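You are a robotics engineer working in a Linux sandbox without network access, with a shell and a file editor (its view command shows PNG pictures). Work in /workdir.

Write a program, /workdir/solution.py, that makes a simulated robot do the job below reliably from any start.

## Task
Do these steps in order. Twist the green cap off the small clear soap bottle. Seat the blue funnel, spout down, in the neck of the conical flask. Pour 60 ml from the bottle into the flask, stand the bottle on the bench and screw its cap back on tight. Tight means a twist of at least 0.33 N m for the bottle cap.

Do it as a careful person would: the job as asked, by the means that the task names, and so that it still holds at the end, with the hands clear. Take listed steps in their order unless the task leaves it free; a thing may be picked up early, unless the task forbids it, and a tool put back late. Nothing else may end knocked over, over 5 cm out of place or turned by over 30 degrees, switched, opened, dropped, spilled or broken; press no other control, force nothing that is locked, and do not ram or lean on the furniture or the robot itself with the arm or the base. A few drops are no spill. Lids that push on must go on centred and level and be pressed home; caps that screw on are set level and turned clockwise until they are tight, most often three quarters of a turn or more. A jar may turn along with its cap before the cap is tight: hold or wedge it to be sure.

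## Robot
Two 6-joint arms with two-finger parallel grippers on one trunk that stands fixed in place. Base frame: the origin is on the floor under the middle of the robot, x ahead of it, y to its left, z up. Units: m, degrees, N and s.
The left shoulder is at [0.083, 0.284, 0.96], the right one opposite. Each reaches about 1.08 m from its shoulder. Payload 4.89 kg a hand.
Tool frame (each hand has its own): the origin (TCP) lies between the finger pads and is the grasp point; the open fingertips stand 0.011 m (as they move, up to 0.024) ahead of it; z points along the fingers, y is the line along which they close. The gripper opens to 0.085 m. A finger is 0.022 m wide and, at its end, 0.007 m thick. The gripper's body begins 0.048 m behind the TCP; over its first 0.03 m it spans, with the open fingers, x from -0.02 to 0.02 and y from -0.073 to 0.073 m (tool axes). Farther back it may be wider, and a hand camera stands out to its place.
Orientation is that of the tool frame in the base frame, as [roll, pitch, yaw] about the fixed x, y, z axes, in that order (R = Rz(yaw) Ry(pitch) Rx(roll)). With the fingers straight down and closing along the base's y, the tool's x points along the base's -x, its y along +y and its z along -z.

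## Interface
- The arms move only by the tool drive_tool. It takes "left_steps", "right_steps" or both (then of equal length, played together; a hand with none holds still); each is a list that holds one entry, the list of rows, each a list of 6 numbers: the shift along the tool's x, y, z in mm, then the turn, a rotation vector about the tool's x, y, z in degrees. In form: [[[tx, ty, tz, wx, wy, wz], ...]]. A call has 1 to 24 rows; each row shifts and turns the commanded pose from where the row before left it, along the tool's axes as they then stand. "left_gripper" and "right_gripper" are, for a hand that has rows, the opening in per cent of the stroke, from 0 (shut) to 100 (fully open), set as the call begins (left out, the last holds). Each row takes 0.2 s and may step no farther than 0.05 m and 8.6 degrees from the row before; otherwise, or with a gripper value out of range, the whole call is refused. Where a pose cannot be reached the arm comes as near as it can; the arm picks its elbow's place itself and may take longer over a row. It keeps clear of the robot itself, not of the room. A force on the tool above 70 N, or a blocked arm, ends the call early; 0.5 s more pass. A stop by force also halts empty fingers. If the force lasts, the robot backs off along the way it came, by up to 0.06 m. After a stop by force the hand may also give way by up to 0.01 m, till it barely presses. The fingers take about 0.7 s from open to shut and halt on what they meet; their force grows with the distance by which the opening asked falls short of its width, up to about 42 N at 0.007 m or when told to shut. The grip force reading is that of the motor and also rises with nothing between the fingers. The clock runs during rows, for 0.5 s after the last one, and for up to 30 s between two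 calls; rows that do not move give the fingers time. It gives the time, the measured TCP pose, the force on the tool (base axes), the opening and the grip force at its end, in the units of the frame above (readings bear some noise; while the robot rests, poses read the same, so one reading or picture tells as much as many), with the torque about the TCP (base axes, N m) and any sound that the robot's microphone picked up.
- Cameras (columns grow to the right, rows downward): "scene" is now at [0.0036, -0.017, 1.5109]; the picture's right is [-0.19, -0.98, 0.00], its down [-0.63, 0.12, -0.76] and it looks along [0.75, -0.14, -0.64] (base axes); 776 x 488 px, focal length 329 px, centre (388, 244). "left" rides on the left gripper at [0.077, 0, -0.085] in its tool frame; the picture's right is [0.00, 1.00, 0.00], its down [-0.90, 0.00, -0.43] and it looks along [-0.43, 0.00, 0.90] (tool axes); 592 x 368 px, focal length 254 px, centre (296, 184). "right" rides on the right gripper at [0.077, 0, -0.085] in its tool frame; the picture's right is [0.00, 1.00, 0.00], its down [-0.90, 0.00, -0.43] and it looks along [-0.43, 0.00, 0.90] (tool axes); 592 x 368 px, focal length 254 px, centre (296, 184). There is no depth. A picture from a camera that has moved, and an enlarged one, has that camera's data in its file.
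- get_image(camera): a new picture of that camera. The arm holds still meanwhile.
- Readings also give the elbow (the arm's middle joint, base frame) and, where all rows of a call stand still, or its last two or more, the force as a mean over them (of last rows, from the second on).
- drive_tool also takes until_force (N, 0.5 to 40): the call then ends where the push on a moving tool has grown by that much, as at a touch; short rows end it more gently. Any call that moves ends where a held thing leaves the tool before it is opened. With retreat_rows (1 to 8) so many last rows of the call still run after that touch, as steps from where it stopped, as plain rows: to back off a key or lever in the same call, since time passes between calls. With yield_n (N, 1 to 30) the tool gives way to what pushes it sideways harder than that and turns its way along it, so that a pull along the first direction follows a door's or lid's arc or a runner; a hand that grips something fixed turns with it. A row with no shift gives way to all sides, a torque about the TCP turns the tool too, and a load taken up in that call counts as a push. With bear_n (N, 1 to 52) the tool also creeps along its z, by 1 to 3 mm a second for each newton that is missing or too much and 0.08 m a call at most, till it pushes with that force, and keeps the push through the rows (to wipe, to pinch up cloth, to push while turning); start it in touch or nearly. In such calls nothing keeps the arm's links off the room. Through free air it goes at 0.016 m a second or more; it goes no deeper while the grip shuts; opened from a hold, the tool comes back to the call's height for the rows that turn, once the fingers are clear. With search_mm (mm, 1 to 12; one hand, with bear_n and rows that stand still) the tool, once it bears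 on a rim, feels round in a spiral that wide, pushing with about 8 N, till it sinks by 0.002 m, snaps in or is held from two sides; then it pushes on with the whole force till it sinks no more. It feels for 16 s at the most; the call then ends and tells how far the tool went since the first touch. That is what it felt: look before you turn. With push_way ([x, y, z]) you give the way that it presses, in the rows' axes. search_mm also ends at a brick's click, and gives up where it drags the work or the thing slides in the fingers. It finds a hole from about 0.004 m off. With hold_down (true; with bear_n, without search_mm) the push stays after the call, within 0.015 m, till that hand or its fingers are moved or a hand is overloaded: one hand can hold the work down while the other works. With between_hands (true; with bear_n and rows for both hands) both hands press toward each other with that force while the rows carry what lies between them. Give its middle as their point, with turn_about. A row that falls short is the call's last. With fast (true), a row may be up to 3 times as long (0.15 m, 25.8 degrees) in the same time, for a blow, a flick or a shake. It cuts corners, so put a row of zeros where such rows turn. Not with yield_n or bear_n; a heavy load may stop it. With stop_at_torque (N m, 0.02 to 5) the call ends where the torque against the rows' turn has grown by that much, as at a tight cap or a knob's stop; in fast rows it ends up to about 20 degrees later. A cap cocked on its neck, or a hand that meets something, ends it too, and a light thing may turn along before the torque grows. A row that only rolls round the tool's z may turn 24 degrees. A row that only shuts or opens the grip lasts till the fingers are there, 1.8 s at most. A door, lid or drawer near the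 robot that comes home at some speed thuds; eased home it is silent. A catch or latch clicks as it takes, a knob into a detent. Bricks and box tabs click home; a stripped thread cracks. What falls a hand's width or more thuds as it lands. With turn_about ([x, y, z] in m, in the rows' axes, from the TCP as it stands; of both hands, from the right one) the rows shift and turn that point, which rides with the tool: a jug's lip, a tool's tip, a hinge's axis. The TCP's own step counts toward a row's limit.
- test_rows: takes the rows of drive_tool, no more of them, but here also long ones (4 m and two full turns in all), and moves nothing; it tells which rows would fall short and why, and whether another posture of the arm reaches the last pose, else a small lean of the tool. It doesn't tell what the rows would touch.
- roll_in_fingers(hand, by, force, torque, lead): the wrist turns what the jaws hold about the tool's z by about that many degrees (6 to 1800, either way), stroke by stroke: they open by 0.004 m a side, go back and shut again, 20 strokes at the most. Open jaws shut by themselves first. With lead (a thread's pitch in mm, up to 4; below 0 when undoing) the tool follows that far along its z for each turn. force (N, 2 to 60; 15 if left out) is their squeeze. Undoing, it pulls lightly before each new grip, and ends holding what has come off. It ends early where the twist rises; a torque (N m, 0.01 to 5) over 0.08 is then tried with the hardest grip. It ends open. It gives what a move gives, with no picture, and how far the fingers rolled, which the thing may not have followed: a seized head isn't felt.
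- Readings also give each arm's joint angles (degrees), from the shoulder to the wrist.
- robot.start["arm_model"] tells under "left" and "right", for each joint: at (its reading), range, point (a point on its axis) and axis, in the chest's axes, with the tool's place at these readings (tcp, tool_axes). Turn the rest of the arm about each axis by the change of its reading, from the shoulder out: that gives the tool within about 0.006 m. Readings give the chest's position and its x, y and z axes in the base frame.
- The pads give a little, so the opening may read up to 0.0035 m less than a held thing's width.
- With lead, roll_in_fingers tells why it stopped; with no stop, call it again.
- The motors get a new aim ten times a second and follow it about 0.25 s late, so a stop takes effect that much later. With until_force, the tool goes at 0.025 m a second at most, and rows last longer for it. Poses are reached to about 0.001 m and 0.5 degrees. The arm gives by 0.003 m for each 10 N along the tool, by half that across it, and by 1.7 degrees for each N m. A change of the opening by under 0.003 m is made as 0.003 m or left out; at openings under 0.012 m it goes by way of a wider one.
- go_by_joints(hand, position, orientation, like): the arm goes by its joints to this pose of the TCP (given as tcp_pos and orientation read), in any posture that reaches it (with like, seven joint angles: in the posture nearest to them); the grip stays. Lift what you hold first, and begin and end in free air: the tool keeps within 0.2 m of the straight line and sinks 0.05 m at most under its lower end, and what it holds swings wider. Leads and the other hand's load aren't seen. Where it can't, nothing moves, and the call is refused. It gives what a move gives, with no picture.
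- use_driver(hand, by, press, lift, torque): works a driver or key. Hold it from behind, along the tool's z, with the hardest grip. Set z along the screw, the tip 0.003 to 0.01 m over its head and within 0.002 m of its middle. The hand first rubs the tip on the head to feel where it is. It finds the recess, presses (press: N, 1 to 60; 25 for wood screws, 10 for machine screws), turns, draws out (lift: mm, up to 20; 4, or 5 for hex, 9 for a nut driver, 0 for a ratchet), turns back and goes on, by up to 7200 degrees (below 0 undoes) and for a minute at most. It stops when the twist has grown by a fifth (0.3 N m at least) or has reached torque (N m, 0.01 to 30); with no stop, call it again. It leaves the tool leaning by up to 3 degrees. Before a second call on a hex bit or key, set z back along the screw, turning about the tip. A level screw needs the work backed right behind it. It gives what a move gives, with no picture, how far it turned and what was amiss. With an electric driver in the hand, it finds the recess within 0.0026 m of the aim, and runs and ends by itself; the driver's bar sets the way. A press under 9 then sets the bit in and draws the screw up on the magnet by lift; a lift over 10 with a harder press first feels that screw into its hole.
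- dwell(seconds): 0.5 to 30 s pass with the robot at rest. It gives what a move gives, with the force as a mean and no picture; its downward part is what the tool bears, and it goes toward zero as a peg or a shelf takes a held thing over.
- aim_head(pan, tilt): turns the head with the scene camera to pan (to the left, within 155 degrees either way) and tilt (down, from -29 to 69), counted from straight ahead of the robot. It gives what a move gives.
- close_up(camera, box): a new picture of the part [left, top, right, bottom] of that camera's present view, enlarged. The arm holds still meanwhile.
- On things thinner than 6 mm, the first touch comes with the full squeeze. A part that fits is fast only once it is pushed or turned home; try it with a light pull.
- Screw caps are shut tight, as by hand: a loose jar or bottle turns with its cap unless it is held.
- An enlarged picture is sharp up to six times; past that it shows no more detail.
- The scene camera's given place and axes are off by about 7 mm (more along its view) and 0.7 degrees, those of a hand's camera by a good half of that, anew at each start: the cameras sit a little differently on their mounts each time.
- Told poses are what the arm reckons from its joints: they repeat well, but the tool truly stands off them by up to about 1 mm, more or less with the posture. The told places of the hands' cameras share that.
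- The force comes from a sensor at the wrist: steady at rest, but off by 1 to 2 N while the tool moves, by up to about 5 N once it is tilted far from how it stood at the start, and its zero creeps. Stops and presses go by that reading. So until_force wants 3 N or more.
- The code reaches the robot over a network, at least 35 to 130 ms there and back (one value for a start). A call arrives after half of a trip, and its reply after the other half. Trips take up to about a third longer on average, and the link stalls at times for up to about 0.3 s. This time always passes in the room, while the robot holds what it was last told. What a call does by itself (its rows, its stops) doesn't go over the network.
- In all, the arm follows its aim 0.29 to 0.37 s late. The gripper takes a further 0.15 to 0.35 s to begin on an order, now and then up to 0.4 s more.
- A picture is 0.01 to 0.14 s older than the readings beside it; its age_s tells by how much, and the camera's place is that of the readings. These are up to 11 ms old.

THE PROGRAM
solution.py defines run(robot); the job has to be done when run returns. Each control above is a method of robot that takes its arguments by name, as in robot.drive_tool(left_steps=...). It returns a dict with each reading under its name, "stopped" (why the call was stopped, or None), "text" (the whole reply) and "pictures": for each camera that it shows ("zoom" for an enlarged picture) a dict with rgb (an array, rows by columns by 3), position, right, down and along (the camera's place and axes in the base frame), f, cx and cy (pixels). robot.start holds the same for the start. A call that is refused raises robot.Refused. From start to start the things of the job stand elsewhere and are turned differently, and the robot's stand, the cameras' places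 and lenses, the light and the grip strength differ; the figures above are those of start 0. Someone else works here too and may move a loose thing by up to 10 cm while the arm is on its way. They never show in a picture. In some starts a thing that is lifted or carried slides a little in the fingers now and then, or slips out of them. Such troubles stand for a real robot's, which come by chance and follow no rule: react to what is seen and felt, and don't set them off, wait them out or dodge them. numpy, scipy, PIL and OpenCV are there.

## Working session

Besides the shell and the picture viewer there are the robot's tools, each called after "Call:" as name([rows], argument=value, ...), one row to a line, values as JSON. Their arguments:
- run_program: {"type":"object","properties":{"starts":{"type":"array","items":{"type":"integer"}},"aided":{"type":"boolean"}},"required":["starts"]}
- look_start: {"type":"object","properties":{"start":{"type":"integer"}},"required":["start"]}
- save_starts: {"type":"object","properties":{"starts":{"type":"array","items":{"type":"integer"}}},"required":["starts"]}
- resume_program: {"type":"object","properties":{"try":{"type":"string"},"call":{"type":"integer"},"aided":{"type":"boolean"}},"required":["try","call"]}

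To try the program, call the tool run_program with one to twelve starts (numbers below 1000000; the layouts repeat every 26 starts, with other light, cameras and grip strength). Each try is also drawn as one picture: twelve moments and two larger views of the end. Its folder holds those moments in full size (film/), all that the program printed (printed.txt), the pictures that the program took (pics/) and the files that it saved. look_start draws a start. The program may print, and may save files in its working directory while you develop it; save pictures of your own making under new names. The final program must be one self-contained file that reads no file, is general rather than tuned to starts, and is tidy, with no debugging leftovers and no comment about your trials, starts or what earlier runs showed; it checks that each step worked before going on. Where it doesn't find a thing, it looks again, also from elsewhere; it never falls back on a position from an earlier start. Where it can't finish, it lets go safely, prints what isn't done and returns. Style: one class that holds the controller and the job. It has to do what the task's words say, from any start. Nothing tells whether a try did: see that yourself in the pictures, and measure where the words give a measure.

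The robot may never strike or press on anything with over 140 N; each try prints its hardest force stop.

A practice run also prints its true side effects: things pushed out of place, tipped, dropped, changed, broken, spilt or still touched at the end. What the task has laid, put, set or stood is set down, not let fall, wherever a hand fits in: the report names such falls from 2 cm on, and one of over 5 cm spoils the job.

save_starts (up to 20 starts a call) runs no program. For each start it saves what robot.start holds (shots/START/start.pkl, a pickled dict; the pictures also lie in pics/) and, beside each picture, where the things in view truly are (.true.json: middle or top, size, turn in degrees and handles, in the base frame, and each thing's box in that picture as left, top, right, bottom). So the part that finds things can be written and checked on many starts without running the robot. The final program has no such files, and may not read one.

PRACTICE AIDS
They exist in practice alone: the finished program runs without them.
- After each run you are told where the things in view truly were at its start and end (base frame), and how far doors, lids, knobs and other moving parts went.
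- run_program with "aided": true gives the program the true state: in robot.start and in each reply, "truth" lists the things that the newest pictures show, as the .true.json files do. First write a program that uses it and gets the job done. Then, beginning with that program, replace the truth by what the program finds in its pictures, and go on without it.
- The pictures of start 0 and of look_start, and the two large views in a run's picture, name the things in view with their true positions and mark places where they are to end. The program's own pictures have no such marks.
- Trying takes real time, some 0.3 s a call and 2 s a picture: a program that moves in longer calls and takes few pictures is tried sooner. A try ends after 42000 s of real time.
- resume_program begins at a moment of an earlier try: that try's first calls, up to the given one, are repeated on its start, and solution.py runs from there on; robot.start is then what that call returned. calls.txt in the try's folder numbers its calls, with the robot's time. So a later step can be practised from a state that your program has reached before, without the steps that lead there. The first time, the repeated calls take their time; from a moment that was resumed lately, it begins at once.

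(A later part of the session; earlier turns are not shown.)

```bash
cd /workdir; ls; wc -l job.py dev.py; sed -n 1,420p job.py
```

```text
__pycache__
dev.py
ds.py
ed.py
ev.py
ev2.py
fake.py
fing.py
fing2.py
job.py
joint.py
lg.py
lib.py
mont.py
pics
runs
shots
show.py
solution.py
start0
summ.py
t.py
t2.py
t3.py
tmp
top.py
viz.py
vz.py
whole.py
 1715 job.py
   67 dev.py
 1782 total
"""Uncap the soap bottle, seat the funnel in the flask, pour 60 ml through it and cap the bottle again."""
from contextlib import contextmanager
from types import SimpleNamespace

import cv2
import numpy as np
from numpy.linalg import norm
from scipy.ndimage import map_coordinates
from scipy.spatial.distance import cdist
from scipy.spatial.transform import Rotation

AHEAD, LEFT, UP = np.eye(3)
BENCH = 0.8
SIDE = {'left': -1, 'right': 1}
OTHER = {'left': 'right', 'right': 'left'}

# The things are bodies of revolution: (radius, height) along their own axes, in m.
SHAPES = {
    'bottle': [(0, 0), (0.0303, 0), (0.0303, 0.0955), (0.0145, 0.12), (0.0145, 0.138), (0, 0.138)],
    'cap': [(0, 0), (0.01835, 0), (0.01835, 0.017), (0, 0.017)],
    'funnel': [(0, 0), (0.0571, 0), (0.0571, 0.006), (0.0082, 0.0708), (0.0052, 0.125), (0, 0.125)],
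    'flask': [(0, 0), (0.0372, 0), (0.0416, 0.0075), (0.0188, 0.1003), (0.0188, 0.135), (0, 0.135)],
}
# A thing on its side: the height of its origin and the slope of its axis.
LYING = {'cap': (0.01835, 0), 'funnel': (0.0547, 23.5)}
FLASK_INSIDE = [(0, 0.003), (0.0323, 0.003), (0.0394, 0.0072), (0.0165, 0.1), (0.0165, 0.135), (0, 0.135)]
# What the bottle keeps (ml) when it is tipped by so many degrees.
CAPACITY = np.array([(60, 252), (70, 220), (74, 195), (78, 163), (86, 92), (90, 58), (96, 19), (104, 0)])
WANTED = 60
# Less than this (ml) lies in the flask as drops and shows no level. A pool's edge stands this far (m) above its level.
PUDDLE = 20
MENISCUS = 0.002
CAP_SEAT = 0.1228
FUNNEL_SEAT = 0.1995
STEADY_GRIP = 0.062
POUR_GRIP = 0.042
CAP_GRIP = 0.025
THREAD = 3
TIGHT = 0.5
PINCH = 29
ROOMY = 0.03
import os; P = dict(side=0.6, top=0.134, inner=0.134, outer=0.044, liquid=0.044, fold=99, dark=99, tol=0.0006); P.update(eval('dict(%s)' % os.environ.get('P', '')))
DARK, GREEN, BLUE, WATERY = range(4)
TINT = {'bottle': WATERY, 'flask': DARK, 'cap': GREEN, 'funnel': BLUE}

# A hand camera's nominal place and axes in the tool frame, and the edges of an open finger (mm)
# by which its real mounting is measured: from, to, and the way to the darker side.
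EYE = np.array([0.077, 0, -0.085])
EYE_AXES = np.array([[0, -0.90276, -0.43017], [1, 0, 0], [0, -0.43017, 0.90276]])
FINGER_EDGES = np.array([
    [(11, 45.2, 8.36), (11, 48.4, 8.36), (0, 0, -1)],
    [(6, 42.68, 11.6), (-5, 42.68, 11.6), (0, 0, -1)],
    [(-10.82, 42.68, 1.4), (-10.82, 42.66, -25.6), (1, 0, 0)],
    [(11, 44.24, 4.4), (11, 44.22, -26.6), (0, -1, 0)],
    [(11, 49.36, -5.6), (11, 49.35, -25.6), (0, 1, 0)],
    [(11, 46.2, -29), (11, 48.6, -29), (0, 0, -1)]]) / 1000

# Balls (x, y, z, radius) that wrap the gripper's body, its camera and the last wrist link.
HAND_BALLS = np.array([
    (0, 0.05, -0.062, 0.025), (0, -0.05, -0.062, 0.025), (0, 0, -0.066, 0.024), (0, 0, -0.095, 0.041),
    (0, 0, -0.13, 0.041), (0, 0, -0.165, 0.042), (0, 0, -0.2, 0.044), (0, 0, -0.242, 0.047),
    (0, 0, -0.265, 0.044), (0.084, 0, -0.102, 0.026), (0.053, 0, -0.102, 0.015)])


class SoapJob:
    """Controller for the two arms and the job that they do."""

    def __init__(self, robot):
        self.robot = robot
        self.read = robot.start
        self.model = robot.start.get('arm_model')
        self.lens = dict(robot.start.get('pictures') or {})
        self.mount = {camera: (np.zeros(3), np.eye(3)) for camera in ('scene', 'left', 'right')}
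        self.things = {}
        self.doubt = {}
        self.plain = {}
        self.held = {'left': None, 'right': None}
        self.astray = set()
        self.fallen = {}
        self.capped = True
        self.tight = False
        self.seated = False
        self.edge = 0.5
        self.machine = None
        self.tab = None
        self.poured = 0
        self.doses = []
        self.content = 250

    # ------------------------------------------------------------------ geometry

    @staticmethod
    def unit(v):
        return np.asarray(v, float) / norm(v)

    def turn(self, axis, degrees):
        return Rotation.from_rotvec(self.unit(axis) * np.radians(degrees)).as_matrix()

    def angle(self, a, b):
        return np.degrees(np.arctan2(norm(np.cross(a, b)), a @ b))

    def frame(self, axis, toward):
        """Axes whose z is `axis` and whose x leans to `toward`."""
        z = self.unit(axis)
        y = self.unit(np.cross(z, toward))
        return np.column_stack([np.cross(y, z), y, z])

    def aim(self, azimuth, pitch, roll=0):
        """Tool axes with the fingers pitched down; at roll 0 the camera hangs below them."""
        return self.turn(UP, azimuth) @ self.turn(LEFT, 90 + pitch) @ self.turn(UP, roll)

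    @staticmethod
    def grid(x, y, z):
        return np.mgrid[-x:x + 1, -y:y + 1, -z:z + 1].reshape(3, -1).T

    def level(self, azimuth):
        return self.turn(UP, azimuth) @ AHEAD

    def where(self, name):
        """Origin and axis of a thing, in the base frame."""
        if name == 'cap' and self.capped:
            origin, axis = self.where('bottle')
            return origin + CAP_SEAT * axis, axis
        if name == 'funnel' and self.seated:
            return self.things['flask'][0] + FUNNEL_SEAT * UP, -UP
        for hand, load in self.held.items():
            if load and load.name == name:
                p, R = self.pose(hand)
                return p + R @ load.origin, R @ load.axis
        return self.things[name]

    def put(self, name, origin, axis):
        """Notes where a thing has been seen."""
        if name == 'cap' and self.capped:
            name, origin = 'bottle', origin - CAP_SEAT * axis
        if name == 'funnel' and self.seated:
            name, origin, axis = 'flask', np.r_[origin[:2], BENCH], UP
        for hand, load in self.held.items():
            if load and load.name == name:
                p, R = self.pose(hand)
                load.origin, load.axis = R.T @ (origin - p), R.T @ axis
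                return
        self.things[name] = (origin, axis)

    def middle(self, name):
        origin, axis = self.where(name)
        return origin + axis * SHAPES[name][-1][1] / 2

    # ------------------------------------------------------------------ the arms' reach and room

    def pose(self, hand):
        angles = self.read[hand + '_orientation']
        return np.array(self.read[hand + '_tcp_pos']), Rotation.from_euler('xyz', angles, degrees=True).as_matrix()

    def flip(self, hand):
        """1 in the wrist's usual posture; -1 in the one that keeps it over level fingers."""
        return 1 if self.read[hand + '_joint angles'][5] > 0 else -1

    def base(self, hand):
        return np.array(self.read['chest position']) + self.model[hand]['point'][0]

    def bearing(self, hand, p):
        way = p - self.base(hand)
        return np.degrees(np.arctan2(way[1], way[0]))

    def posture(self, hand, p, R, flip):
        """Joint angles and link directions for a tool pose; `fits` tells if the arm can take it."""
        side, z = SIDE[hand], R[:, 2]
        wrist = p - 0.242 * z - self.base(hand)
        heading = np.arctan2(wrist[1], wrist[0]) - side * np.arcsin(min(1, 0.134 / norm(wrist[:2])))
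        out = np.array([np.cos(heading), np.sin(heading), 0])
        across = np.array([-out[1], out[0], 0])
        link = -flip * self.unit(np.cross(across, z))
        far, high = (wrist - 0.1 * link) @ out, wrist[2] - 0.1 * link[2]
        elbow = np.arccos(np.clip((far ** 2 + high ** 2 - 0.425 ** 2 - 0.392 ** 2) / (2 * 0.425 * 0.392), -1, 1))
        lean = np.arctan2(far, high) - np.arctan2(0.392 * np.sin(elbow), 0.425 + 0.392 * np.cos(elbow))
        joints = np.degrees([side * heading, lean, 0, elbow, lean + elbow - np.arctan2(link @ out, link[2]) + np.pi / 2,
                             flip * np.arccos(np.clip(side * across @ z, -1, 1)),
                             side * np.arctan2(link @ R[:, 1], -link @ R[:, 0])])
        joints[4] = (joints[4] + 76) % 360 - 76
        low, top = np.array(self.model[hand]['range']).T
        spare = np.array([3, 3, 0, 6, 3, 3, 2])
        fits = np.all((joints >= low + spare) & (joints <= top - spare)) and abs(joints[5]) > 12
        return SimpleNamespace(joints=joints, fits=fits, link=link, inward=side * across,
                               elbow=self.base(hand) + 0.425 * (np.sin(lean) * out + np.cos(lean) * UP))

    def hand_balls(self, hand, width=None):
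        """Balls round the gripper, in its tool frame."""
        half = (self.read[hand + '_width'] if width is None else width) / 2
        ahead = 0.013 * (1 - (half / 0.0426) ** 3)
        fingers = [(0, s * (half + y), z + ahead, r) for s in (1, -1)
                   for y, z, r in ((0.004, 0, 0.012), (0.008, -0.018, 0.014), (0.016, -0.038, 0.018))]
        return np.vstack([fingers, HAND_BALLS])

    def load_balls(self, hand):
        """Small balls on the skin of what a hand holds, in its tool frame."""
        load = self.held[hand]
        if not load:
            return np.zeros((0, 4))
        radius, height = np.array(SHAPES[load.name][1:-1]).T
        heights = np.linspace(0, height[-1], 7)
        x, y, z = self.frame(load.axis, LEFT + 0.3 * AHEAD).T
        ring = np.array([np.cos(a) * x + np.sin(a) * y for a in np.arange(10) * np.pi / 5])
        skin = load.origin + heights[:, None, None] * z + np.interp(heights, height, radius)[:, None, None] * ring
        return np.c_[skin.reshape(-1, 3), np.full(70, 0.004)]

    def arm_balls(self, hand, p, R, arm, width=None):
        """Balls round the whole arm in the base frame."""
        tool = self.hand_balls(hand, width)
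        knee = p - 0.242 * R[:, 2] - 0.1 * arm.link
        balls = [(*(knee + 0.05 * arm.link), 0.042), (*(knee - 0.02 * arm.link), 0.046)]
        balls += [(*(knee - k * arm.inward), 0.044) for k in (0.05, 0.1, 0.145)]
        balls += [(*(arm.elbow + t * (knee - 0.127 * arm.inward - arm.elbow)), 0.046) for t in np.arange(0.15, 1, 0.14)]
        balls += [(*(arm.elbow + k * arm.inward), 0.07) for k in (0.03, 0.14)]
        balls += [(*(arm.elbow + t * (self.base(hand) - arm.elbow) + 0.138 * arm.inward), 0.06) for t in (0.2, 0.4, 0.6)]
        return np.vstack([np.c_[p + tool[:, :3] @ R.T, tool[:, 3]], balls])

    def standing_balls(self, hand):
        p, R = self.pose(hand)
        return self.arm_balls(hand, p, R, self.posture(hand, p, R, self.flip(hand)))

    def swept_balls(self, hand, poses, flip, width=None):
        """Balls round an arm and round its load over these poses; None if one is out of reach."""
        arms, loads = [], []
        load = self.load_balls(hand)
        for p, R in poses:
            arm = self.posture(hand, p, R, flip)
            if not arm.fits:
                return None
            arms.append(self.arm_balls(hand, p, R, arm, width))
            loads.append(np.c_[p + load[:, :3] @ R.T, load[:, 3]])
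        return np.vstack(arms), np.vstack(arms + loads)

    @staticmethod
    def apart(some, others):
        return (cdist(some[:, :3], others[:, :3]) - some[:, 3:] - others[:, 3]).min()

    def gap(self, name, points):
        """Distance of points from a thing; below zero inside it."""
        origin, axis = self.where(name)
        shape = np.array(SHAPES[name], float)
        height = (points - origin) @ axis
        flat = np.c_[norm(points - origin - height[:, None] * axis, axis=1), height]
        start, run = shape[:-1], np.diff(shape, axis=0)
        t = np.clip(((flat[:, None] - start) * run).sum(2) / (run ** 2).sum(1), 0, 1)
        distance = norm(flat[:, None] - start - t[..., None] * run, axis=2).min(1)
        inside = flat[:, 0] < np.interp(height, shape[1:-1, 1], shape[1:-1, 0], 0, 0)
        return np.where(inside, -distance, distance)

    def room(self, hand, poses, flip=None, skip=(), width=None):
        """Least clearance of an arm and its load over these poses; -1 if one is out of reach."""
        swept = self.swept_balls(hand, poses, flip or self.flip(hand), width)
        if swept is None:
            return -1
        arms, balls = swept
        centres, radii = balls[:, :3], balls[:, 3]
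        over_bench = np.hypot(np.maximum(self.edge - arms[:, 0], 0), np.maximum(arms[:, 2] - BENCH, 0)) - arms[:, 3]
        gaps = [over_bench + np.where(arms[:, 3] < 0.015, 0.03, 0.02)]
        if self.machine is not None:
            outside = np.c_[self.machine - centres[:, :2], centres[:, 2] - BENCH - 0.2]
            gaps.append(norm(np.maximum(outside, 0), axis=1) - radii)
        in_hand = [item.name for item in (self.held[hand],) if item]
        gaps += [self.gap(name, centres) - radii for name in self.things if name not in (*skip, *in_hand)]
        if self.seated and self.tab is not None and 'funnel' not in skip:
            gaps.append(norm(centres - self.where('funnel')[0] - 0.066 * self.tab, axis=1) - radii - 0.013)
        if 'arm' not in skip or self.held[OTHER[hand]]:
            gaps.append(self.apart(balls, self.standing_balls(OTHER[hand])))
        return min(g.min() for g in gaps)

    def line(self, hand, start, end, flip=None, step=0.04, swing=7):
        """Poses along a straight way on which the last joint turns evenly, so that it never winds up."""
        (p0, R0), (p1, R1) = start, end
        flip = flip or self.flip(hand)
        roll0, roll1 = (self.posture(hand, p, R, flip).joints[6] for p, R in (start, end))
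        normal = np.cross(R0[:, 2], R1[:, 2]) + 1e-9 * R0[:, 0]
        bend = self.angle(R0[:, 2], R1[:, 2])
        count = int(max(norm(p1 - p0) / step, bend / swing, abs(roll1 - roll0) / swing)) + 1
        while True:
            poses = [start]
            for t in np.arange(1, count) / count:
                p, R = p0 + t * (p1 - p0), self.turn(normal, t * bend) @ R0
                roll = roll0 + t * (roll1 - roll0) - self.posture(hand, p, R, flip).joints[6]
                poses.append((p, R @ self.turn(UP, SIDE[hand] * roll)))
            poses.append(end)
            worst = min(np.trace(a[1].T @ b[1]) for a, b in zip(poses, poses[1:]))
            if np.degrees(np.arccos(np.clip((worst - 1) / 2, -1, 1))) < swing + 1 or count > 150:
                return poses[1:]
            count = int(count * 1.3) + 1

    def chain(self, hand, stops, flip=None, **pace):
        return [pose for a, b in zip(stops, stops[1:]) for pose in self.line(hand, a, b, flip, **pace)]

    def cruise(self, hand, p, R, flip=None, extra=0):
        """The pose over `p` from which on the hand and its load pass above the things, drawn in if need be."""
        flip = flip or self.flip(hand)
        load = self.load_balls(hand)
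        balls = self.arm_balls(hand, p, R, self.posture(hand, p, R, flip))[:22]
        balls = np.vstack([balls, np.c_[p + load[:, :3] @ R.T, load[:, 3]]])
        rise = BENCH + 0.17 + extra - (balls[:, 2] - balls[:, 3]).min()
        high = p + UP * max(rise, 0)
        for _ in range(12):
            if rise <= 0 or self.posture(hand, high, R, flip).joints[3] > 16:
                break
            high = high - 0.01 * self.level(self.bearing(hand, p))
        return high, R

    # ------------------------------------------------------------------ moving

    def call(self, control, **arguments):
        try:
            reply = getattr(self.robot, control)(**arguments)
        except self.robot.Refused as refusal:
            raise RuntimeError(f'{control} was refused: {refusal}')
        if 'left_tcp_pos' in reply:
            self.read = reply
        return reply

    def follow(self, hand, poses, opening=None, **options):
        """Drives a hand through poses. Returns True if a touch that was asked for ended it."""
        p, R = self.pose(hand)
        for first in range(0, len(poses), 24):
            rows = []
            for p1, R1 in poses[first:first + 24]:
                rows.append([*map(float, R.T @ (p1 - p) * 1000),
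                             *map(float, Rotation.from_matrix(R.T @ R1).as_rotvec(degrees=True))])
                p, R = p1, R1
            if opening is not None:
                options[hand + '_gripper'] = opening
            stopped = self.call('drive_tool', **{hand + '_steps': [rows]}, **options)['stopped']
            self.check_loads(stopped or '')
            if stopped and ('until_force' in options or 'search_mm' in options):
                return True
            if stopped:
                raise RuntimeError(f'the {hand} arm stopped: {stopped}')
        reached, turned = self.pose(hand)
        if norm(reached - p) > 0.015 or self.angle(turned[:, 2], R[:, 2]) > 5:
            raise RuntimeError(f'the {hand} arm fell short')
        return False

    def check_loads(self, stopped):
        for hand, load in self.held.items():
            gone = 'left the tool' in stopped and f'({hand} hand)' in stopped
            if load and (gone or self.read[hand + '_width'] < load.width - 0.004):
                self.things[load.name] = self.where(load.name)
                self.held[hand] = None
                self.astray.add(load.name)
                raise RuntimeError(f'the {load.name} slipped out of the {hand} hand')

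    def go(self, hand, p, R=None, step=0.03, swing=6, **options):
        here = self.pose(hand)
        return self.follow(hand, self.line(hand, here, (p, here[1] if R is None else R), step=step, swing=swing), **options)

    def trim(self, hand, p, R):
        """Takes out what is left of the error after a move."""
        for _ in range(2):
            at, turned = self.pose(hand)
            if norm(at - p) < 0.0007 and Rotation.from_matrix(turned.T @ R).magnitude() < 0.009:
                break
            self.follow(hand, [(p, R)] * 2)

    def creep(self, hand, p, R=None, force=6):
        """A slow move that is not meant to touch anything."""
        if self.go(hand, p, R, step=0.005, until_force=force):
            raise RuntimeError(f'the {hand} hand met something')

    def travel(self, hand, p, R, opening=None):
        """Goes up, across above the things, and down to a pose."""
        here, goal = self.pose(hand), (p, R)
        pace = dict(step=0.03, swing=6) if self.held[hand] else {}
        tight = [max(0, ROOMY - self.room(hand, [end])) for end in (here, goal)]
        best, most = None, 0.004
        for extra, inward in [(extra, inward) for inward in (0, 0.1, 0.2) for extra in (0, 0.06, 0.12, 0.2)]:
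            rise, descent = self.cruise(hand, *here, extra=extra), self.cruise(hand, *goal, extra=extra)
            detour = [(q - inward * AHEAD, S) for q, S in (rise, descent) if inward]
            legs = [self.chain(hand, stops, **pace) for stops in ([here, rise], [rise, *detour, descent], [descent, goal])]
            room = min(self.room(hand, leg) + min(allowance, 0.05) for leg, allowance in zip(legs, (tight[0], 0, tight[1])))
            if room > most:
                best, most = sum(legs, []), room
            if most > ROOMY - 0.004:
                break
        if best is None:
            raise RuntimeError(f'no free way for the {hand} arm')
        self.follow(hand, best, opening)

    def lookout(self, hand, flip):
        side = SIDE[hand]
        return np.array([0.55, -0.36 * side, 1.2]), self.aim(30 * side, 42) if flip > 0 else self.aim(20 * side, 15, 180)

    def park(self, hand, flip=None):
        """Takes a hand to its lookout beside the work, and there into the wrist posture asked for."""
        p, R = self.lookout(hand, self.flip(hand))
        at, turned = self.pose(hand)
        if norm(at - p) > 0.01 or np.trace(turned.T @ R) < 2.99:
            self.travel(hand, p, R)
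        if not self.held[hand] and self.read[hand + '_width'] < 0.08:
            self.fingers(hand, 100)
        if flip and flip != self.flip(hand):
            p, R = self.lookout(hand, flip)
            self.call('go_by_joints', hand=hand, position=p.tolist(),
                      orientation=Rotation.from_matrix(R).as_euler('xyz', degrees=True).tolist(),
                      like=self.posture(hand, p, R, flip).joints.tolist())
            if flip != self.flip(hand):
                raise RuntimeError(f'the {hand} wrist did not turn over')

    def fingers(self, hand, opening):
        self.follow(hand, [self.pose(hand)] * 2, opening)
        return self.read[hand + '_width']

    def take(self, hand, name, least, most):
        """Shuts the fingers on a thing and checks its width."""
        origin, axis = self.where(name)
        width = self.fingers(hand, 0)
        if not least <= width <= most:
            self.astray.add(name)
            raise RuntimeError(f'the {hand} fingers shut to {width:.4f} m, not on the {name}')
        p, R = self.pose(hand)
        load = SimpleNamespace(name=name, origin=R.T @ (origin - p), axis=R.T @ axis, width=width)
        if width > 0.012:
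            load.origin[1] -= (load.origin - load.origin @ load.axis * load.axis)[1]
        self.held[hand] = load
```

```bash
cd /workdir; sed -n 420,860p job.py
```

```text
        self.held[hand] = load
        self.doubt[name] = 0.002 ** 2 * np.eye(2)
        self.fallen.pop(name, None)

    def let_go(self, hand, opening):
        load = self.held[hand]
        p, R = self.pose(hand)
        self.things[load.name] = (p + R @ load.origin, R @ load.axis)
        self.held[hand] = None
        self.doubt[load.name] = 0.005 ** 2 * np.eye(2)
        self.fingers(hand, opening)

    # ------------------------------------------------------------------ seeing

    def camera(self, name, picture=None):
        """A camera's true place and axes, and its picture in the tints that bring out the things."""
        shift, twist = self.mount[name]
        told = picture or self.lens[name]
        axes = np.column_stack([told['right'], told['down'], told['along']])
        eye = np.array(told['position'])
        if name != 'scene':
            p, R = self.pose(name)
            eye, axes = p + R @ EYE, axes if picture else R @ EYE_AXES
        view = SimpleNamespace(name=name, eye=eye + axes @ shift, axes=axes @ twist, f=told['f'], rgb=told['rgb'],
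                               centre=np.array([told['cx'], told['cy']]), size=np.array(told['rgb'].shape[1::-1]))
        if picture:
            red, green, blue = np.log(cv2.GaussianBlur(told['rgb'].astype(np.float32), (0, 0), 0.8) + 12).transpose(2, 0, 1)
            light = red + green + blue
            view.blinds = np.vstack([self.standing_balls(hand)[:6 if hand == name else None] for hand in SIDE])
            view.tints = np.stack([-light / 0.24, (green - (red + blue) / 2) / 0.12, (blue - red) / 0.25,
                                   (blue + green - 2 * red) / 0.07 - light / 0.5])
            view.blurred = {1: view.tints}
            if name in self.plain:
                for tint, k in ((WATERY, 'fold'), (DARK, 'dark')):
                    view.tints[tint] = -abs(view.tints[tint] - self.plain[name][tint] - P[k])
        return view

    @staticmethod
    def project(view, points):
        seen = (points - view.eye) @ view.axes
        return view.centre + view.f * seen[..., :2] / np.maximum(seen[..., 2:], 1e-3)

    def picture(self, name, box=None):
        if box is None:
            picture = self.call('get_image', camera=name)['pictures'][name]
            self.lens[name] = picture
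        else:
            picture = self.call('close_up', camera=name, box=[int(v) for v in box])['pictures']['zoom']
        return self.camera(name, picture)

    def close_up(self, name, point, radius):
        """An enlarged picture of a ball of space, or None if that camera does not see it."""
        view = self.camera(name)
        depth = (point - view.eye) @ view.axes[:, 2]
        centre = self.project(view, point)
        if depth < 0.03 or np.any(centre < 5) or np.any(centre > view.size - 5):
            return None
        stretch = norm(point - view.eye) / depth
        half = np.clip(view.f * radius * stretch / depth, view.size[1] / 12, view.size[1] / 2) * view.size / view.size[1]
        corner = np.clip(centre - half, 0, view.size - 2 * half)
        return self.picture(name, [*corner, *(corner + 2 * half)])

    @staticmethod
    def behind(balls, eye, points):
        """For each point, whether one of the balls stands between it and the eye."""
        ways = points - eye
        t = np.clip(ways @ (balls[:, :3] - eye).T / (ways ** 2).sum(1)[:, None], 0, 1)
        return np.any(norm(eye + t[..., None] * ways[:, None] - balls[:, :3], axis=2) < 0.7 * balls[:, 3], axis=1)

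    def hidden(self, name, point):
        """Whether an arm stands between a camera and a point."""
        balls = np.vstack([self.standing_balls(hand) for hand in SIDE if hand != name])
        return self.behind(balls, self.camera(name).eye, point[None])[0]

    def silhouette(self, shape, origin, axis, eye):
        """Points on a shape's silhouette as seen from `eye`, with their outward normals, radial ways and heights."""
        r, s = np.array(shape).T
        high = (eye - origin) @ axis
        x, y, _ = self.frame(axis, eye - origin).T
        far = (eye - origin) @ x
        length = np.hypot(np.diff(r), np.diff(s))
        out, up = np.diff(s) / length, -np.diff(r) / length
        step = length.sum() / 70
        marks = []
        for i in range(len(length)):
            cosine = (out[i] * r[i] + up[i] * (s[i] - high)) / (out[i] * far + 1e-12)
            if abs(cosine) < 1:
                count = max(1, int(length[i] / step))
                marks += [(r[i] + t * (r[i + 1] - r[i]), s[i] + t * (s[i + 1] - s[i]), sign * np.arccos(cosine), out[i], up[i])
                          for t in (np.arange(count) + 0.5) / count for sign in (1, -1)]
            if i and out[i - 1] * up[i] > up[i - 1] * out[i]:
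                for a in np.linspace(0, 2 * np.pi, max(12, int(2 * np.pi * r[i] / step)), endpoint=False):
                    before, after = (out[j] * (r[i] - far * np.cos(a)) + up[j] * (s[i] - high) for j in (i - 1, i))
                    if before * after < 0:
                        marks.append((r[i], s[i], a, abs(after) * out[i - 1] + abs(before) * out[i],
                                      abs(after) * up[i - 1] + abs(before) * up[i]))
        radius, height, around, outward, upward = np.array(marks).T[..., None]
        radial = np.cos(around) * x + np.sin(around) * y
        points, normals = origin + radius * radial + height * axis, outward * radial + upward * axis
        rays = (points - eye) / norm(points - eye, axis=1)[:, None]
        probes = points[:, None] + np.linspace(-1, 1, 61)[:, None] * s[-1] * rays[:, None] - origin
        along = probes @ axis
        covered = norm(probes - along[..., None] * axis, axis=2) < np.interp(along, s[1:-1], r[1:-1], 0, 0) - 0.0004
        free = ~covered.any(1)
        return points[free], normals[free], radial[free], height[free]

    def outline(self, name, origin, axis, eye):
        """Edge marks of a thing as seen from `eye`: points, outward normals and the tint that shows them."""
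        points, normals, radial, height = self.silhouette(SHAPES[name], origin, axis, eye)
        clear = np.full(len(points), True)
        if name == 'bottle':
            # The label hides its middle, and lower down the liquid shows better than the wall round it.
            clear = abs(height[:, 0] - 0.044) > 0.031
            within = points - (0.002 * radial - 0.0045 * (height == 0) * axis)
            points, normals = np.vstack([points, within]), np.vstack([normals, normals])
            clear = np.r_[clear & (height[:, 0] >= P['outer']), clear & (height[:, 0] < P['liquid'])]
        if name == 'flask':
            # The glass shows as a double line at the sides; of its foot only the floor within shows.
            clear = abs(radial @ self.frame(axis, eye - origin)[:, 0]) < P['side']
            within, outward, _, high = self.silhouette(FLASK_INSIDE, origin, axis, eye)
            points, normals = np.vstack([points, within]), np.vstack([normals, outward])
            clear = np.r_[clear & (height[:, 0] < P['top']), high[:, 0] < P['inner']]
        return points[clear], normals[clear], np.full(clear.sum(), TINT[name])

    @staticmethod
    def flat_normals(view, normals):
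        flat = normals @ view.axes[:, :2]
        return flat / norm(flat, axis=1)[:, None]

    def scan(self, view, marks, shifts, blur=1.0):
        """How well edge marks fit the picture when they are moved by each of the shifts."""
        points, normals, tints = marks
        blur = round(2 * blur) / 2
        if blur not in view.blurred:
            view.blurred[blur] = np.stack([cv2.GaussianBlur(tint, (0, 0), blur * 0.7) for tint in view.tints])
        images = view.blurred[blur]
        normals = self.flat_normals(view, normals) * (blur + 0.3)
        pixels = self.project(view, points + shifts[:, None])
        inner, outer = (np.clip((pixels + sign * normals).astype(int), 0, view.size - 1) for sign in (-1, 1))
        rise = images[tints, inner[..., 1], inner[..., 0]] - images[tints, outer[..., 1], outer[..., 0]]
        return np.clip(rise, -1, 1).mean(1)

    def edges(self, view, marks, reach):
        """For each mark: how far out (m) the picture's edge lies, how clear it is, a pixel's size, and if it is in sight."""
        points, normals, tints = marks
        pixel = ((points - view.eye) @ view.axes[:, 2]).clip(0.01) / view.f
        span = np.clip(reach / np.median(pixel), 2, 60)
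        steps = np.arange(-np.ceil(span) - 1.5, np.ceil(span) + 2, 0.5)
        start = self.project(view, points)
        spots = start[:, None] + self.flat_normals(view, normals)[:, None] * steps[:, None] - 0.5
        values = np.zeros(spots.shape[:2])
        for tint in set(tints):
            chosen = tints == tint
            values[chosen] = map_coordinates(view.tints[tint], spots[chosen].T[::-1], order=1, mode='nearest').T
        rise, steps = values[:, :-6] - values[:, 6:], steps[3:-3]
        peak = (np.sign(rise) * np.sqrt(abs(rise)) * np.exp(-0.4 * (steps / span) ** 2)).argmax(1).clip(1, len(steps) - 2)
        rows = np.arange(len(peak))
        for _ in range(2):
            peak = (peak + np.stack([rise[rows, peak + k] for k in (-1, 0, 1)]).argmax(0) - 1).clip(1, len(steps) - 2)
        before, at, after = (rise[rows, peak + k] for k in (-1, 0, 1))
        offset = steps[peak] + 0.5 * np.clip((before - after) / (2 * np.minimum(before - 2 * at + after, -1e-6)), -1, 1)
        seen = np.all((start > 3) & (start < view.size - 3), axis=1) & ~self.behind(view.blinds, view.eye, points)
        slant = norm(normals @ view.axes[:, :2], axis=1) / norm(normals, axis=1)
        return offset * pixel * slant, np.clip(at, 0, 1) * seen, pixel, seen

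    def align(self, views, marks_from, pivot, axes, spread, reach, start=np.zeros(3)):
        """Moves a rigid model until its edge marks lie on the pictures' edges.

        `spread` is how far it may be expected to shift (m) along `axes` and to turn (degrees) about them.
        Returns the shift, the rotation about the pivot, and for each view the share of marks that fit."""
        scale = np.r_[spread[:3], np.radians(spread[3:])]
        state = np.r_[axes.T @ start, 0, 0, 0] / np.maximum(scale, 1e-9)
        for narrowing in (1, 0.7, 0.4, 0.25, 0.15, 0.1, 0.1):
            shift = axes @ (state * scale)[:3]
            rotation = Rotation.from_rotvec(axes @ (state * scale)[3:]).as_matrix()
            slopes, misses, trusts, tolerances, shares = [], [], [], [], []
            for view in views:
                points, normals, tints = marks_from(rotation.T @ (view.eye - pivot - shift) + pivot)
                arms = (points - pivot) @ rotation.T
                normals = normals @ rotation.T / norm(normals, axis=1)[:, None]
                miss, clear, pixel, seen = self.edges(view, (pivot + shift + arms, normals, tints), reach * narrowing)
                fitting = (abs(miss) < np.maximum(1.3 * pixel, P['tol'] * len(views))) * np.clip(2 * clear, 0, 1)
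                shares.append(fitting.mean() / max(seen.mean(), 0.6))
                slopes.append(np.c_[normals @ axes, np.cross(arms, normals) @ axes] * scale)
                misses.append(miss)
                trusts.append(clear / (pixel + 0.0005 * pixel * view.f) ** 2)
                tolerances.append(np.maximum(0.7 * pixel, 0.35 * reach * narrowing))
            slope, miss, trust, tolerance = map(np.concatenate, (slopes, misses, trusts, tolerances))
            change = np.zeros(6)
            for _ in range(5):
                weight = trust / (1 + ((miss - slope @ change) / tolerance) ** 2) ** 2
                change = np.linalg.solve(slope.T @ (slope * weight[:, None]) + np.eye(6), slope.T @ (weight * miss) - state)
            state = state + change
        return axes @ (state * scale)[:3], Rotation.from_rotvec(axes @ (state * scale)[3:]).as_matrix(), shares

    def remount(self, view, marks_from, shifts, spread, reach, blur):
        """Corrects a camera's mounting so that things whose places are known appear where they are."""
        start = shifts[self.scan(view, marks_from(view.eye), shifts, blur).argmax()]
        shift, rotation, (share,) = self.align([view], marks_from, view.eye, view.axes, spread, reach, start)
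        if share > 0.45:
            old_shift, old_twist = self.mount[view.name]
            self.mount[view.name] = (old_shift - old_twist @ view.axes.T @ rotation.T @ shift,
                                     old_twist @ view.axes.T @ rotation.T @ view.axes)
        return share > 0.45

    def calibrate_hand(self, hand):
        """Measures a hand camera's mounting from the open fingers in its picture."""
        view = self.picture(hand, [136, 168, 456, 367])
        view.blinds = view.blinds[:0]
        p, R = self.pose(hand)
        R = view.axes @ self.mount[hand][1].T @ EYE_AXES.T
        lines = np.vstack([FINGER_EDGES, FINGER_EDGES * [1, -1, 1]]) @ R.T
        first, last, darker = (np.repeat(lines[:, i], 8, axis=0) for i in range(3))
        points = p + first + np.tile(np.linspace(0, 1, 8), len(lines))[:, None] * (last - first)

        def marks_from(eye):
            normals = np.cross(points - eye, last - first)
            return points, -np.sign((normals * darker).sum(1))[:, None] * normals, np.full(len(points), DARK)

        shifts = self.grid(13, 11, 15) / 1000 @ R.T
        return self.remount(view, marks_from, shifts, [0.004] * 3 + [0.25] * 3, 0.001, 3)

    def standing(self, name, spot):
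        """Origin and axis of a thing that rests in its present way at a spot of the bench."""
        if name == 'funnel' and self.seated:
            return np.r_[spot[:2], BENCH + FUNNEL_SEAT], -UP
        height, axis = self.fallen.get(name, (CAP_SEAT * (name == 'cap' and self.capped), UP))
        return np.r_[spot[:2], BENCH + height], axis

    def resting(self, name, spot):
        """The origins and axes with which a thing can rest on the bench, its middle over a spot."""
        ways = [(0, UP)] + [(0.017, -UP)] * (name == 'cap')
        if name in LYING:
            ways += [(LYING[name][0], self.aim(azimuth, LYING[name][1])[:, 2]) for azimuth in range(0, 360, 15)]
        return [(np.r_[spot[:2] - axis[:2] * SHAPES[name][-1][1] / 2, BENCH + height], axis) for height, axis in ways]

    def search(self, view, name, around, span):
        """The likeliest spots for a standing thing within `span` of a spot, best first."""
        found = []
        step = 0.003
        block = self.grid(10, 10, 0) * step
        for dx in np.arange(-span[0], span[0] + 0.03, 20 * step):
            for dy in np.arange(-span[1], span[1] + 0.03, 20 * step):
                origin, axis = self.standing(name, around[:2] + [dx, dy])
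                centre = self.project(view, origin)
                if np.all((centre > -20) & (centre < view.size + 20)):
                    blur = max(1, 0.002 * view.f / norm(origin - view.eye))
                    scores = self.scan(view, self.outline(name, origin, axis, view.eye), block, blur)
                    found.append((scores.max(), origin + block[scores.argmax()]))
        spots = []
        for score, spot in sorted(found, key=lambda item: -item[0]):
            if score > 0.2 and all(norm(spot - earlier) > 0.02 for earlier in spots):
                spots.append(spot)
        return spots[:4]

    def confirm(self, camera, name, spot, margin=0.006):
        """Looks closely at a spot. If the thing rests there, gives its origin, the doubt about it and the share that fits."""
        origin, axis = self.standing(name, spot)
        radius, height = np.max(SHAPES[name], axis=0)
        centre = origin + axis * height / 2
        view = None if self.hidden(camera, centre) else self.close_up(camera, centre, np.hypot(radius, height / 2) + margin)
        if view is None:
            return None
        count = int(margin / 0.0015)
        start = self.likeliest(name, [view], [(0, origin, axis)], self.grid(count, count, 1) * 0.0015, 0.0015)[1] - origin
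        shift, _, (share,) = self.align([view], lambda eye: self.outline(name, origin, axis, eye), origin, np.eye(3),
                                        [0.02, 0.02, 0.001, 0, 0, 0], 0.003, start)
        # A camera tells direction well and distance poorly; the known height makes up for that unless the view is flat.
        distance, ray = norm(centre - view.eye), self.unit(centre - view.eye)
        along = np.outer(ray, ray)
        weight = (np.eye(3) - along) / (0.001 + 0.003 * distance) ** 2 + along / (0.001 + 0.03 * distance) ** 2
        doubt = np.linalg.inv(weight[:2, :2])
        origin = origin + np.r_[shift[:2] + doubt @ weight[:2, 2] * shift[2], 0]
        self.note('confirm', camera, name, origin.round(4), round(share, 2), shift[2].round(4))
        return SimpleNamespace(origin=origin, doubt=doubt, share=share) if share > 0.5 else None

    def note(self, *what):
        pass

    def overview(self):
        return self.close_up('scene', np.array([0.92, 0.02, BENCH + 0.03]), 0.36)

    def by_distance(self, point, first=None):
        return sorted(self.mount, key=lambda camera: (camera != first, norm(self.camera(camera).eye - point)))

    def find(self, name, cameras):
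        """Finds a resting thing from where the cameras are now: at its last place, else anywhere."""
        known = name in self.things or (name == 'cap' and 'bottle' in self.things)
        around = self.where(name)[0] if known else np.array([0.9, 0, BENCH])
        if known and any(self.sighted(name, self.confirm(camera, name, around, 0.009), 0.7) for camera in cameras):
            return True
        for camera in cameras:
            view = self.overview() if camera == 'scene' else self.picture(camera)
            for spot in self.search(view, name, around, (0.15, 0.15) if known else (0.3, 0.48)):
                if self.vacant(name, spot) and self.sighted(name, self.confirm(camera, name, spot)):
                    return True
        return False

    def sighted(self, name, sight, clear=0):
        """Weighs a sighting against what was known. One at odds with that counts only if so `clear` a share fits."""
        if sight is None:
            return False
        owner = self.owner(name)
        origin, doubt = sight.origin, sight.doubt
        if owner in self.doubt:
            before, vague = self.where(name)[0], self.doubt[owner] + 0.0007 ** 2 * np.eye(2)
            change = (origin - before)[:2]
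            weight = np.linalg.inv(vague + doubt)
            if change @ weight @ change < 3 ** 2:
                origin, doubt = before[:2] + vague @ weight @ change, vague @ weight @ doubt
            elif sight.share < clear:
                return False
        self.doubt[owner] = doubt
        self.put(name, *self.standing(name, origin))
        return True

    def owner(self, name):
        """The thing that this one sits on, or else itself."""
        return 'bottle' if name == 'cap' and self.capped else 'flask' if name == 'funnel' and self.seated else name

    def vacant(self, name, origin):
        """Whether no other known thing stands at this place."""
        others = [other for other in self.things if self.owner(other) != self.owner(name) and not self.holder_of(other)]
        return all(norm(self.where(other)[0][:2] - origin[:2]) > 0.04 for other in others)

    def map_bench(self, view):
        """Finds the bench's front edge and the near corner of the blue machine in the head camera's picture."""
        x, y = np.arange(0.45, 1.25, 0.003), np.arange(-0.35, 0.7, 0.003)

        def from_above(tint, height):
            pixels = self.project(view, np.stack(np.broadcast_arrays(x[:, None], y, height), -1)) - 0.5
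            return cv2.remap(view.tints[tint], *pixels.astype(np.float32).transpose(2, 0, 1), cv2.INTER_LINEAR,
                             borderMode=cv2.BORDER_REPLICATE)

        darkness = np.median(from_above(DARK, BENCH)[:, y < 0.25], axis=1)
        darker = darkness > np.median(darkness[(x > 0.8) & (x < 1.1)]) + 4
        self.edge = x[darker & (x < 0.85)].max(initial=0.5) + 0.01
        blueness = from_above(BLUE, BENCH + 0.012)
        blue = (blueness > np.median(blueness[x > self.edge]) + 1.6) & (x[:, None] > self.edge + 0.03)
        count, labels, stats, _ = cv2.connectedComponentsWithStats(
            cv2.morphologyEx(blue.astype(np.uint8), cv2.MORPH_OPEN, np.ones((5, 5))))
        for label in range(1, count):
            if stats[label, cv2.CC_STAT_AREA] * 0.003 ** 2 > 0.025:
                rows, columns = np.nonzero(labels == label)
                self.machine = np.array([np.percentile(x[rows], 0.5), np.percentile(y[columns], 0.3)])

    def survey(self):
        """Calibrates the cameras and finds the things, the bench's edge and the machine."""
        self.call('aim_head', pan=0, tilt=38)
        for hand in SIDE:
            self.go(hand, *self.lookout(hand, 1), step=0.04, swing=7, opening=100)
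        self.call('dwell', seconds=0.5)
        for hand in SIDE:
            if not self.calibrate_hand(hand):
                raise RuntimeError('no calibration')
        self.picture('scene')
        exact = {}
        for name in ('funnel', 'cap', 'flask'):
            if not self.find(name, ['scene']):
                raise RuntimeError(f'the {name} was not found')
            for camera in self.by_distance(self.where(name)[0])[:2]:
                sight = self.confirm(camera, name, self.where(name)[0], 0.036)
                if sight:
                    self.doubt.pop(self.owner(name))
                    self.sighted(name, sight)
                    exact[name] = sight.origin
                    break
        view = self.overview()

        def marks_from(eye):
            return [np.concatenate(part) for part in zip(*(self.outline(n, o, UP, eye) for n, o in exact.items()))]

        shifts = self.grid(26, 26, 0) * 0.0015 @ view.axes.T
        ok = self.remount(view, marks_from, shifts, [0.004, 0.004, 0.008, 0.45, 0.45, 0.45], 0.008, 2)
        self.note('scene calibrated', ok, list(exact))
        self.map_bench(self.picture('scene'))

    def vantages(self, point, first=None):
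        """Yields cameras to look with: as they are, then with the free arms drawn back, then from over the bench."""
        yield self.by_distance(point, first)
        free = [hand for hand in SIDE if not self.held[hand]]
        for hand in free:
            self.park(hand)
        yield self.by_distance(point)
        for hand in free:
            p, R = self.pose(hand)
            self.travel(hand, p + [0.12, 0.28 * SIDE[hand], 0], self.turn(UP, -25 * SIDE[hand]) @ R)
            yield [hand]
            self.park(hand)

    def mark(self, name):
        """The thing that best shows where this one is."""
        return 'cap' if name == 'bottle' and self.capped else name

    def locate(self, name, hand=None):
        """Finds a resting thing anew, best with the camera of the hand that has to do with it."""
        if not any(self.find(self.mark(name), cameras) for cameras in self.vantages(self.middle(name), hand)):
            raise RuntimeError(f'the {name} was not found')
        return self.where(name)[0]

    def review(self, target, point):
        """Looks again at the other things that stand round a point; tells whether one of them was moved."""
        moved = False
        for name in list(self.things):
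            before = self.where(name)[0]
            if self.owner(name) == name != self.owner(target) and not self.holder_of(name) and norm((before - point)[:2]) < 0.25:
                self.find(self.mark(name), [c for c in self.by_distance(before) if not self.hidden(c, self.middle(name))][:2])
                moved |= norm(self.where(name)[0] - before) > 0.012
        return moved

    def views_of(self, name, cameras, margin):
        radius, height = np.max(SHAPES[name], axis=0)
        centre = self.middle(name)
        views = [self.close_up(camera, centre, np.hypot(radius, height / 2) + margin)
                 for camera in cameras if not self.hidden(camera, centre)]
        return [view for view in views if view]

    def refine(self, name, views, origin, axis, shift, tilt):
        """Fits a thing's place and lean to pictures; gives them, and the best share of its outline that fits."""
        height = SHAPES[name][-1][1]
        pivot = origin + axis * height / 2
        move, rotation, shares = self.align(views, lambda eye: self.outline(name, origin, axis, eye), pivot,
                                            self.frame(axis, LEFT + 0.3 * AHEAD), [shift] * 3 + [tilt, tilt, 0],
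                                            shift + np.radians(tilt) * height / 2)
        self.note('refine', name, move.round(4), round(self.angle(axis, rotation @ axis), 2), np.round(shares, 2))
        return pivot + move + rotation @ (origin - pivot), rotation @ axis, max(shares)

    def likeliest(self, name, views, guesses, shifts, grain, stiffness=0):
        """Tries guesses (cost, origin, axis) at all the shifts; gives the best as (score, origin, axis)."""
        best = (-np.inf, None, None)
        for cost, origin, axis in guesses:
            scores = -cost - stiffness * norm(shifts, axis=1)
            for view in views:
                blur = max(1, 0.65 * grain * view.f / norm(origin - view.eye))
                scores += self.scan(view, self.outline(name, origin, axis, view.eye), shifts, blur) / len(views)
            if scores.max() > best[0]:
                best = (scores.max(), origin + shifts[scores.argmax()], axis)
        return best

    def examine(self, hand):
        """Measures how a thing lies in a hand, where it may have slid and swung between the pads."""
```

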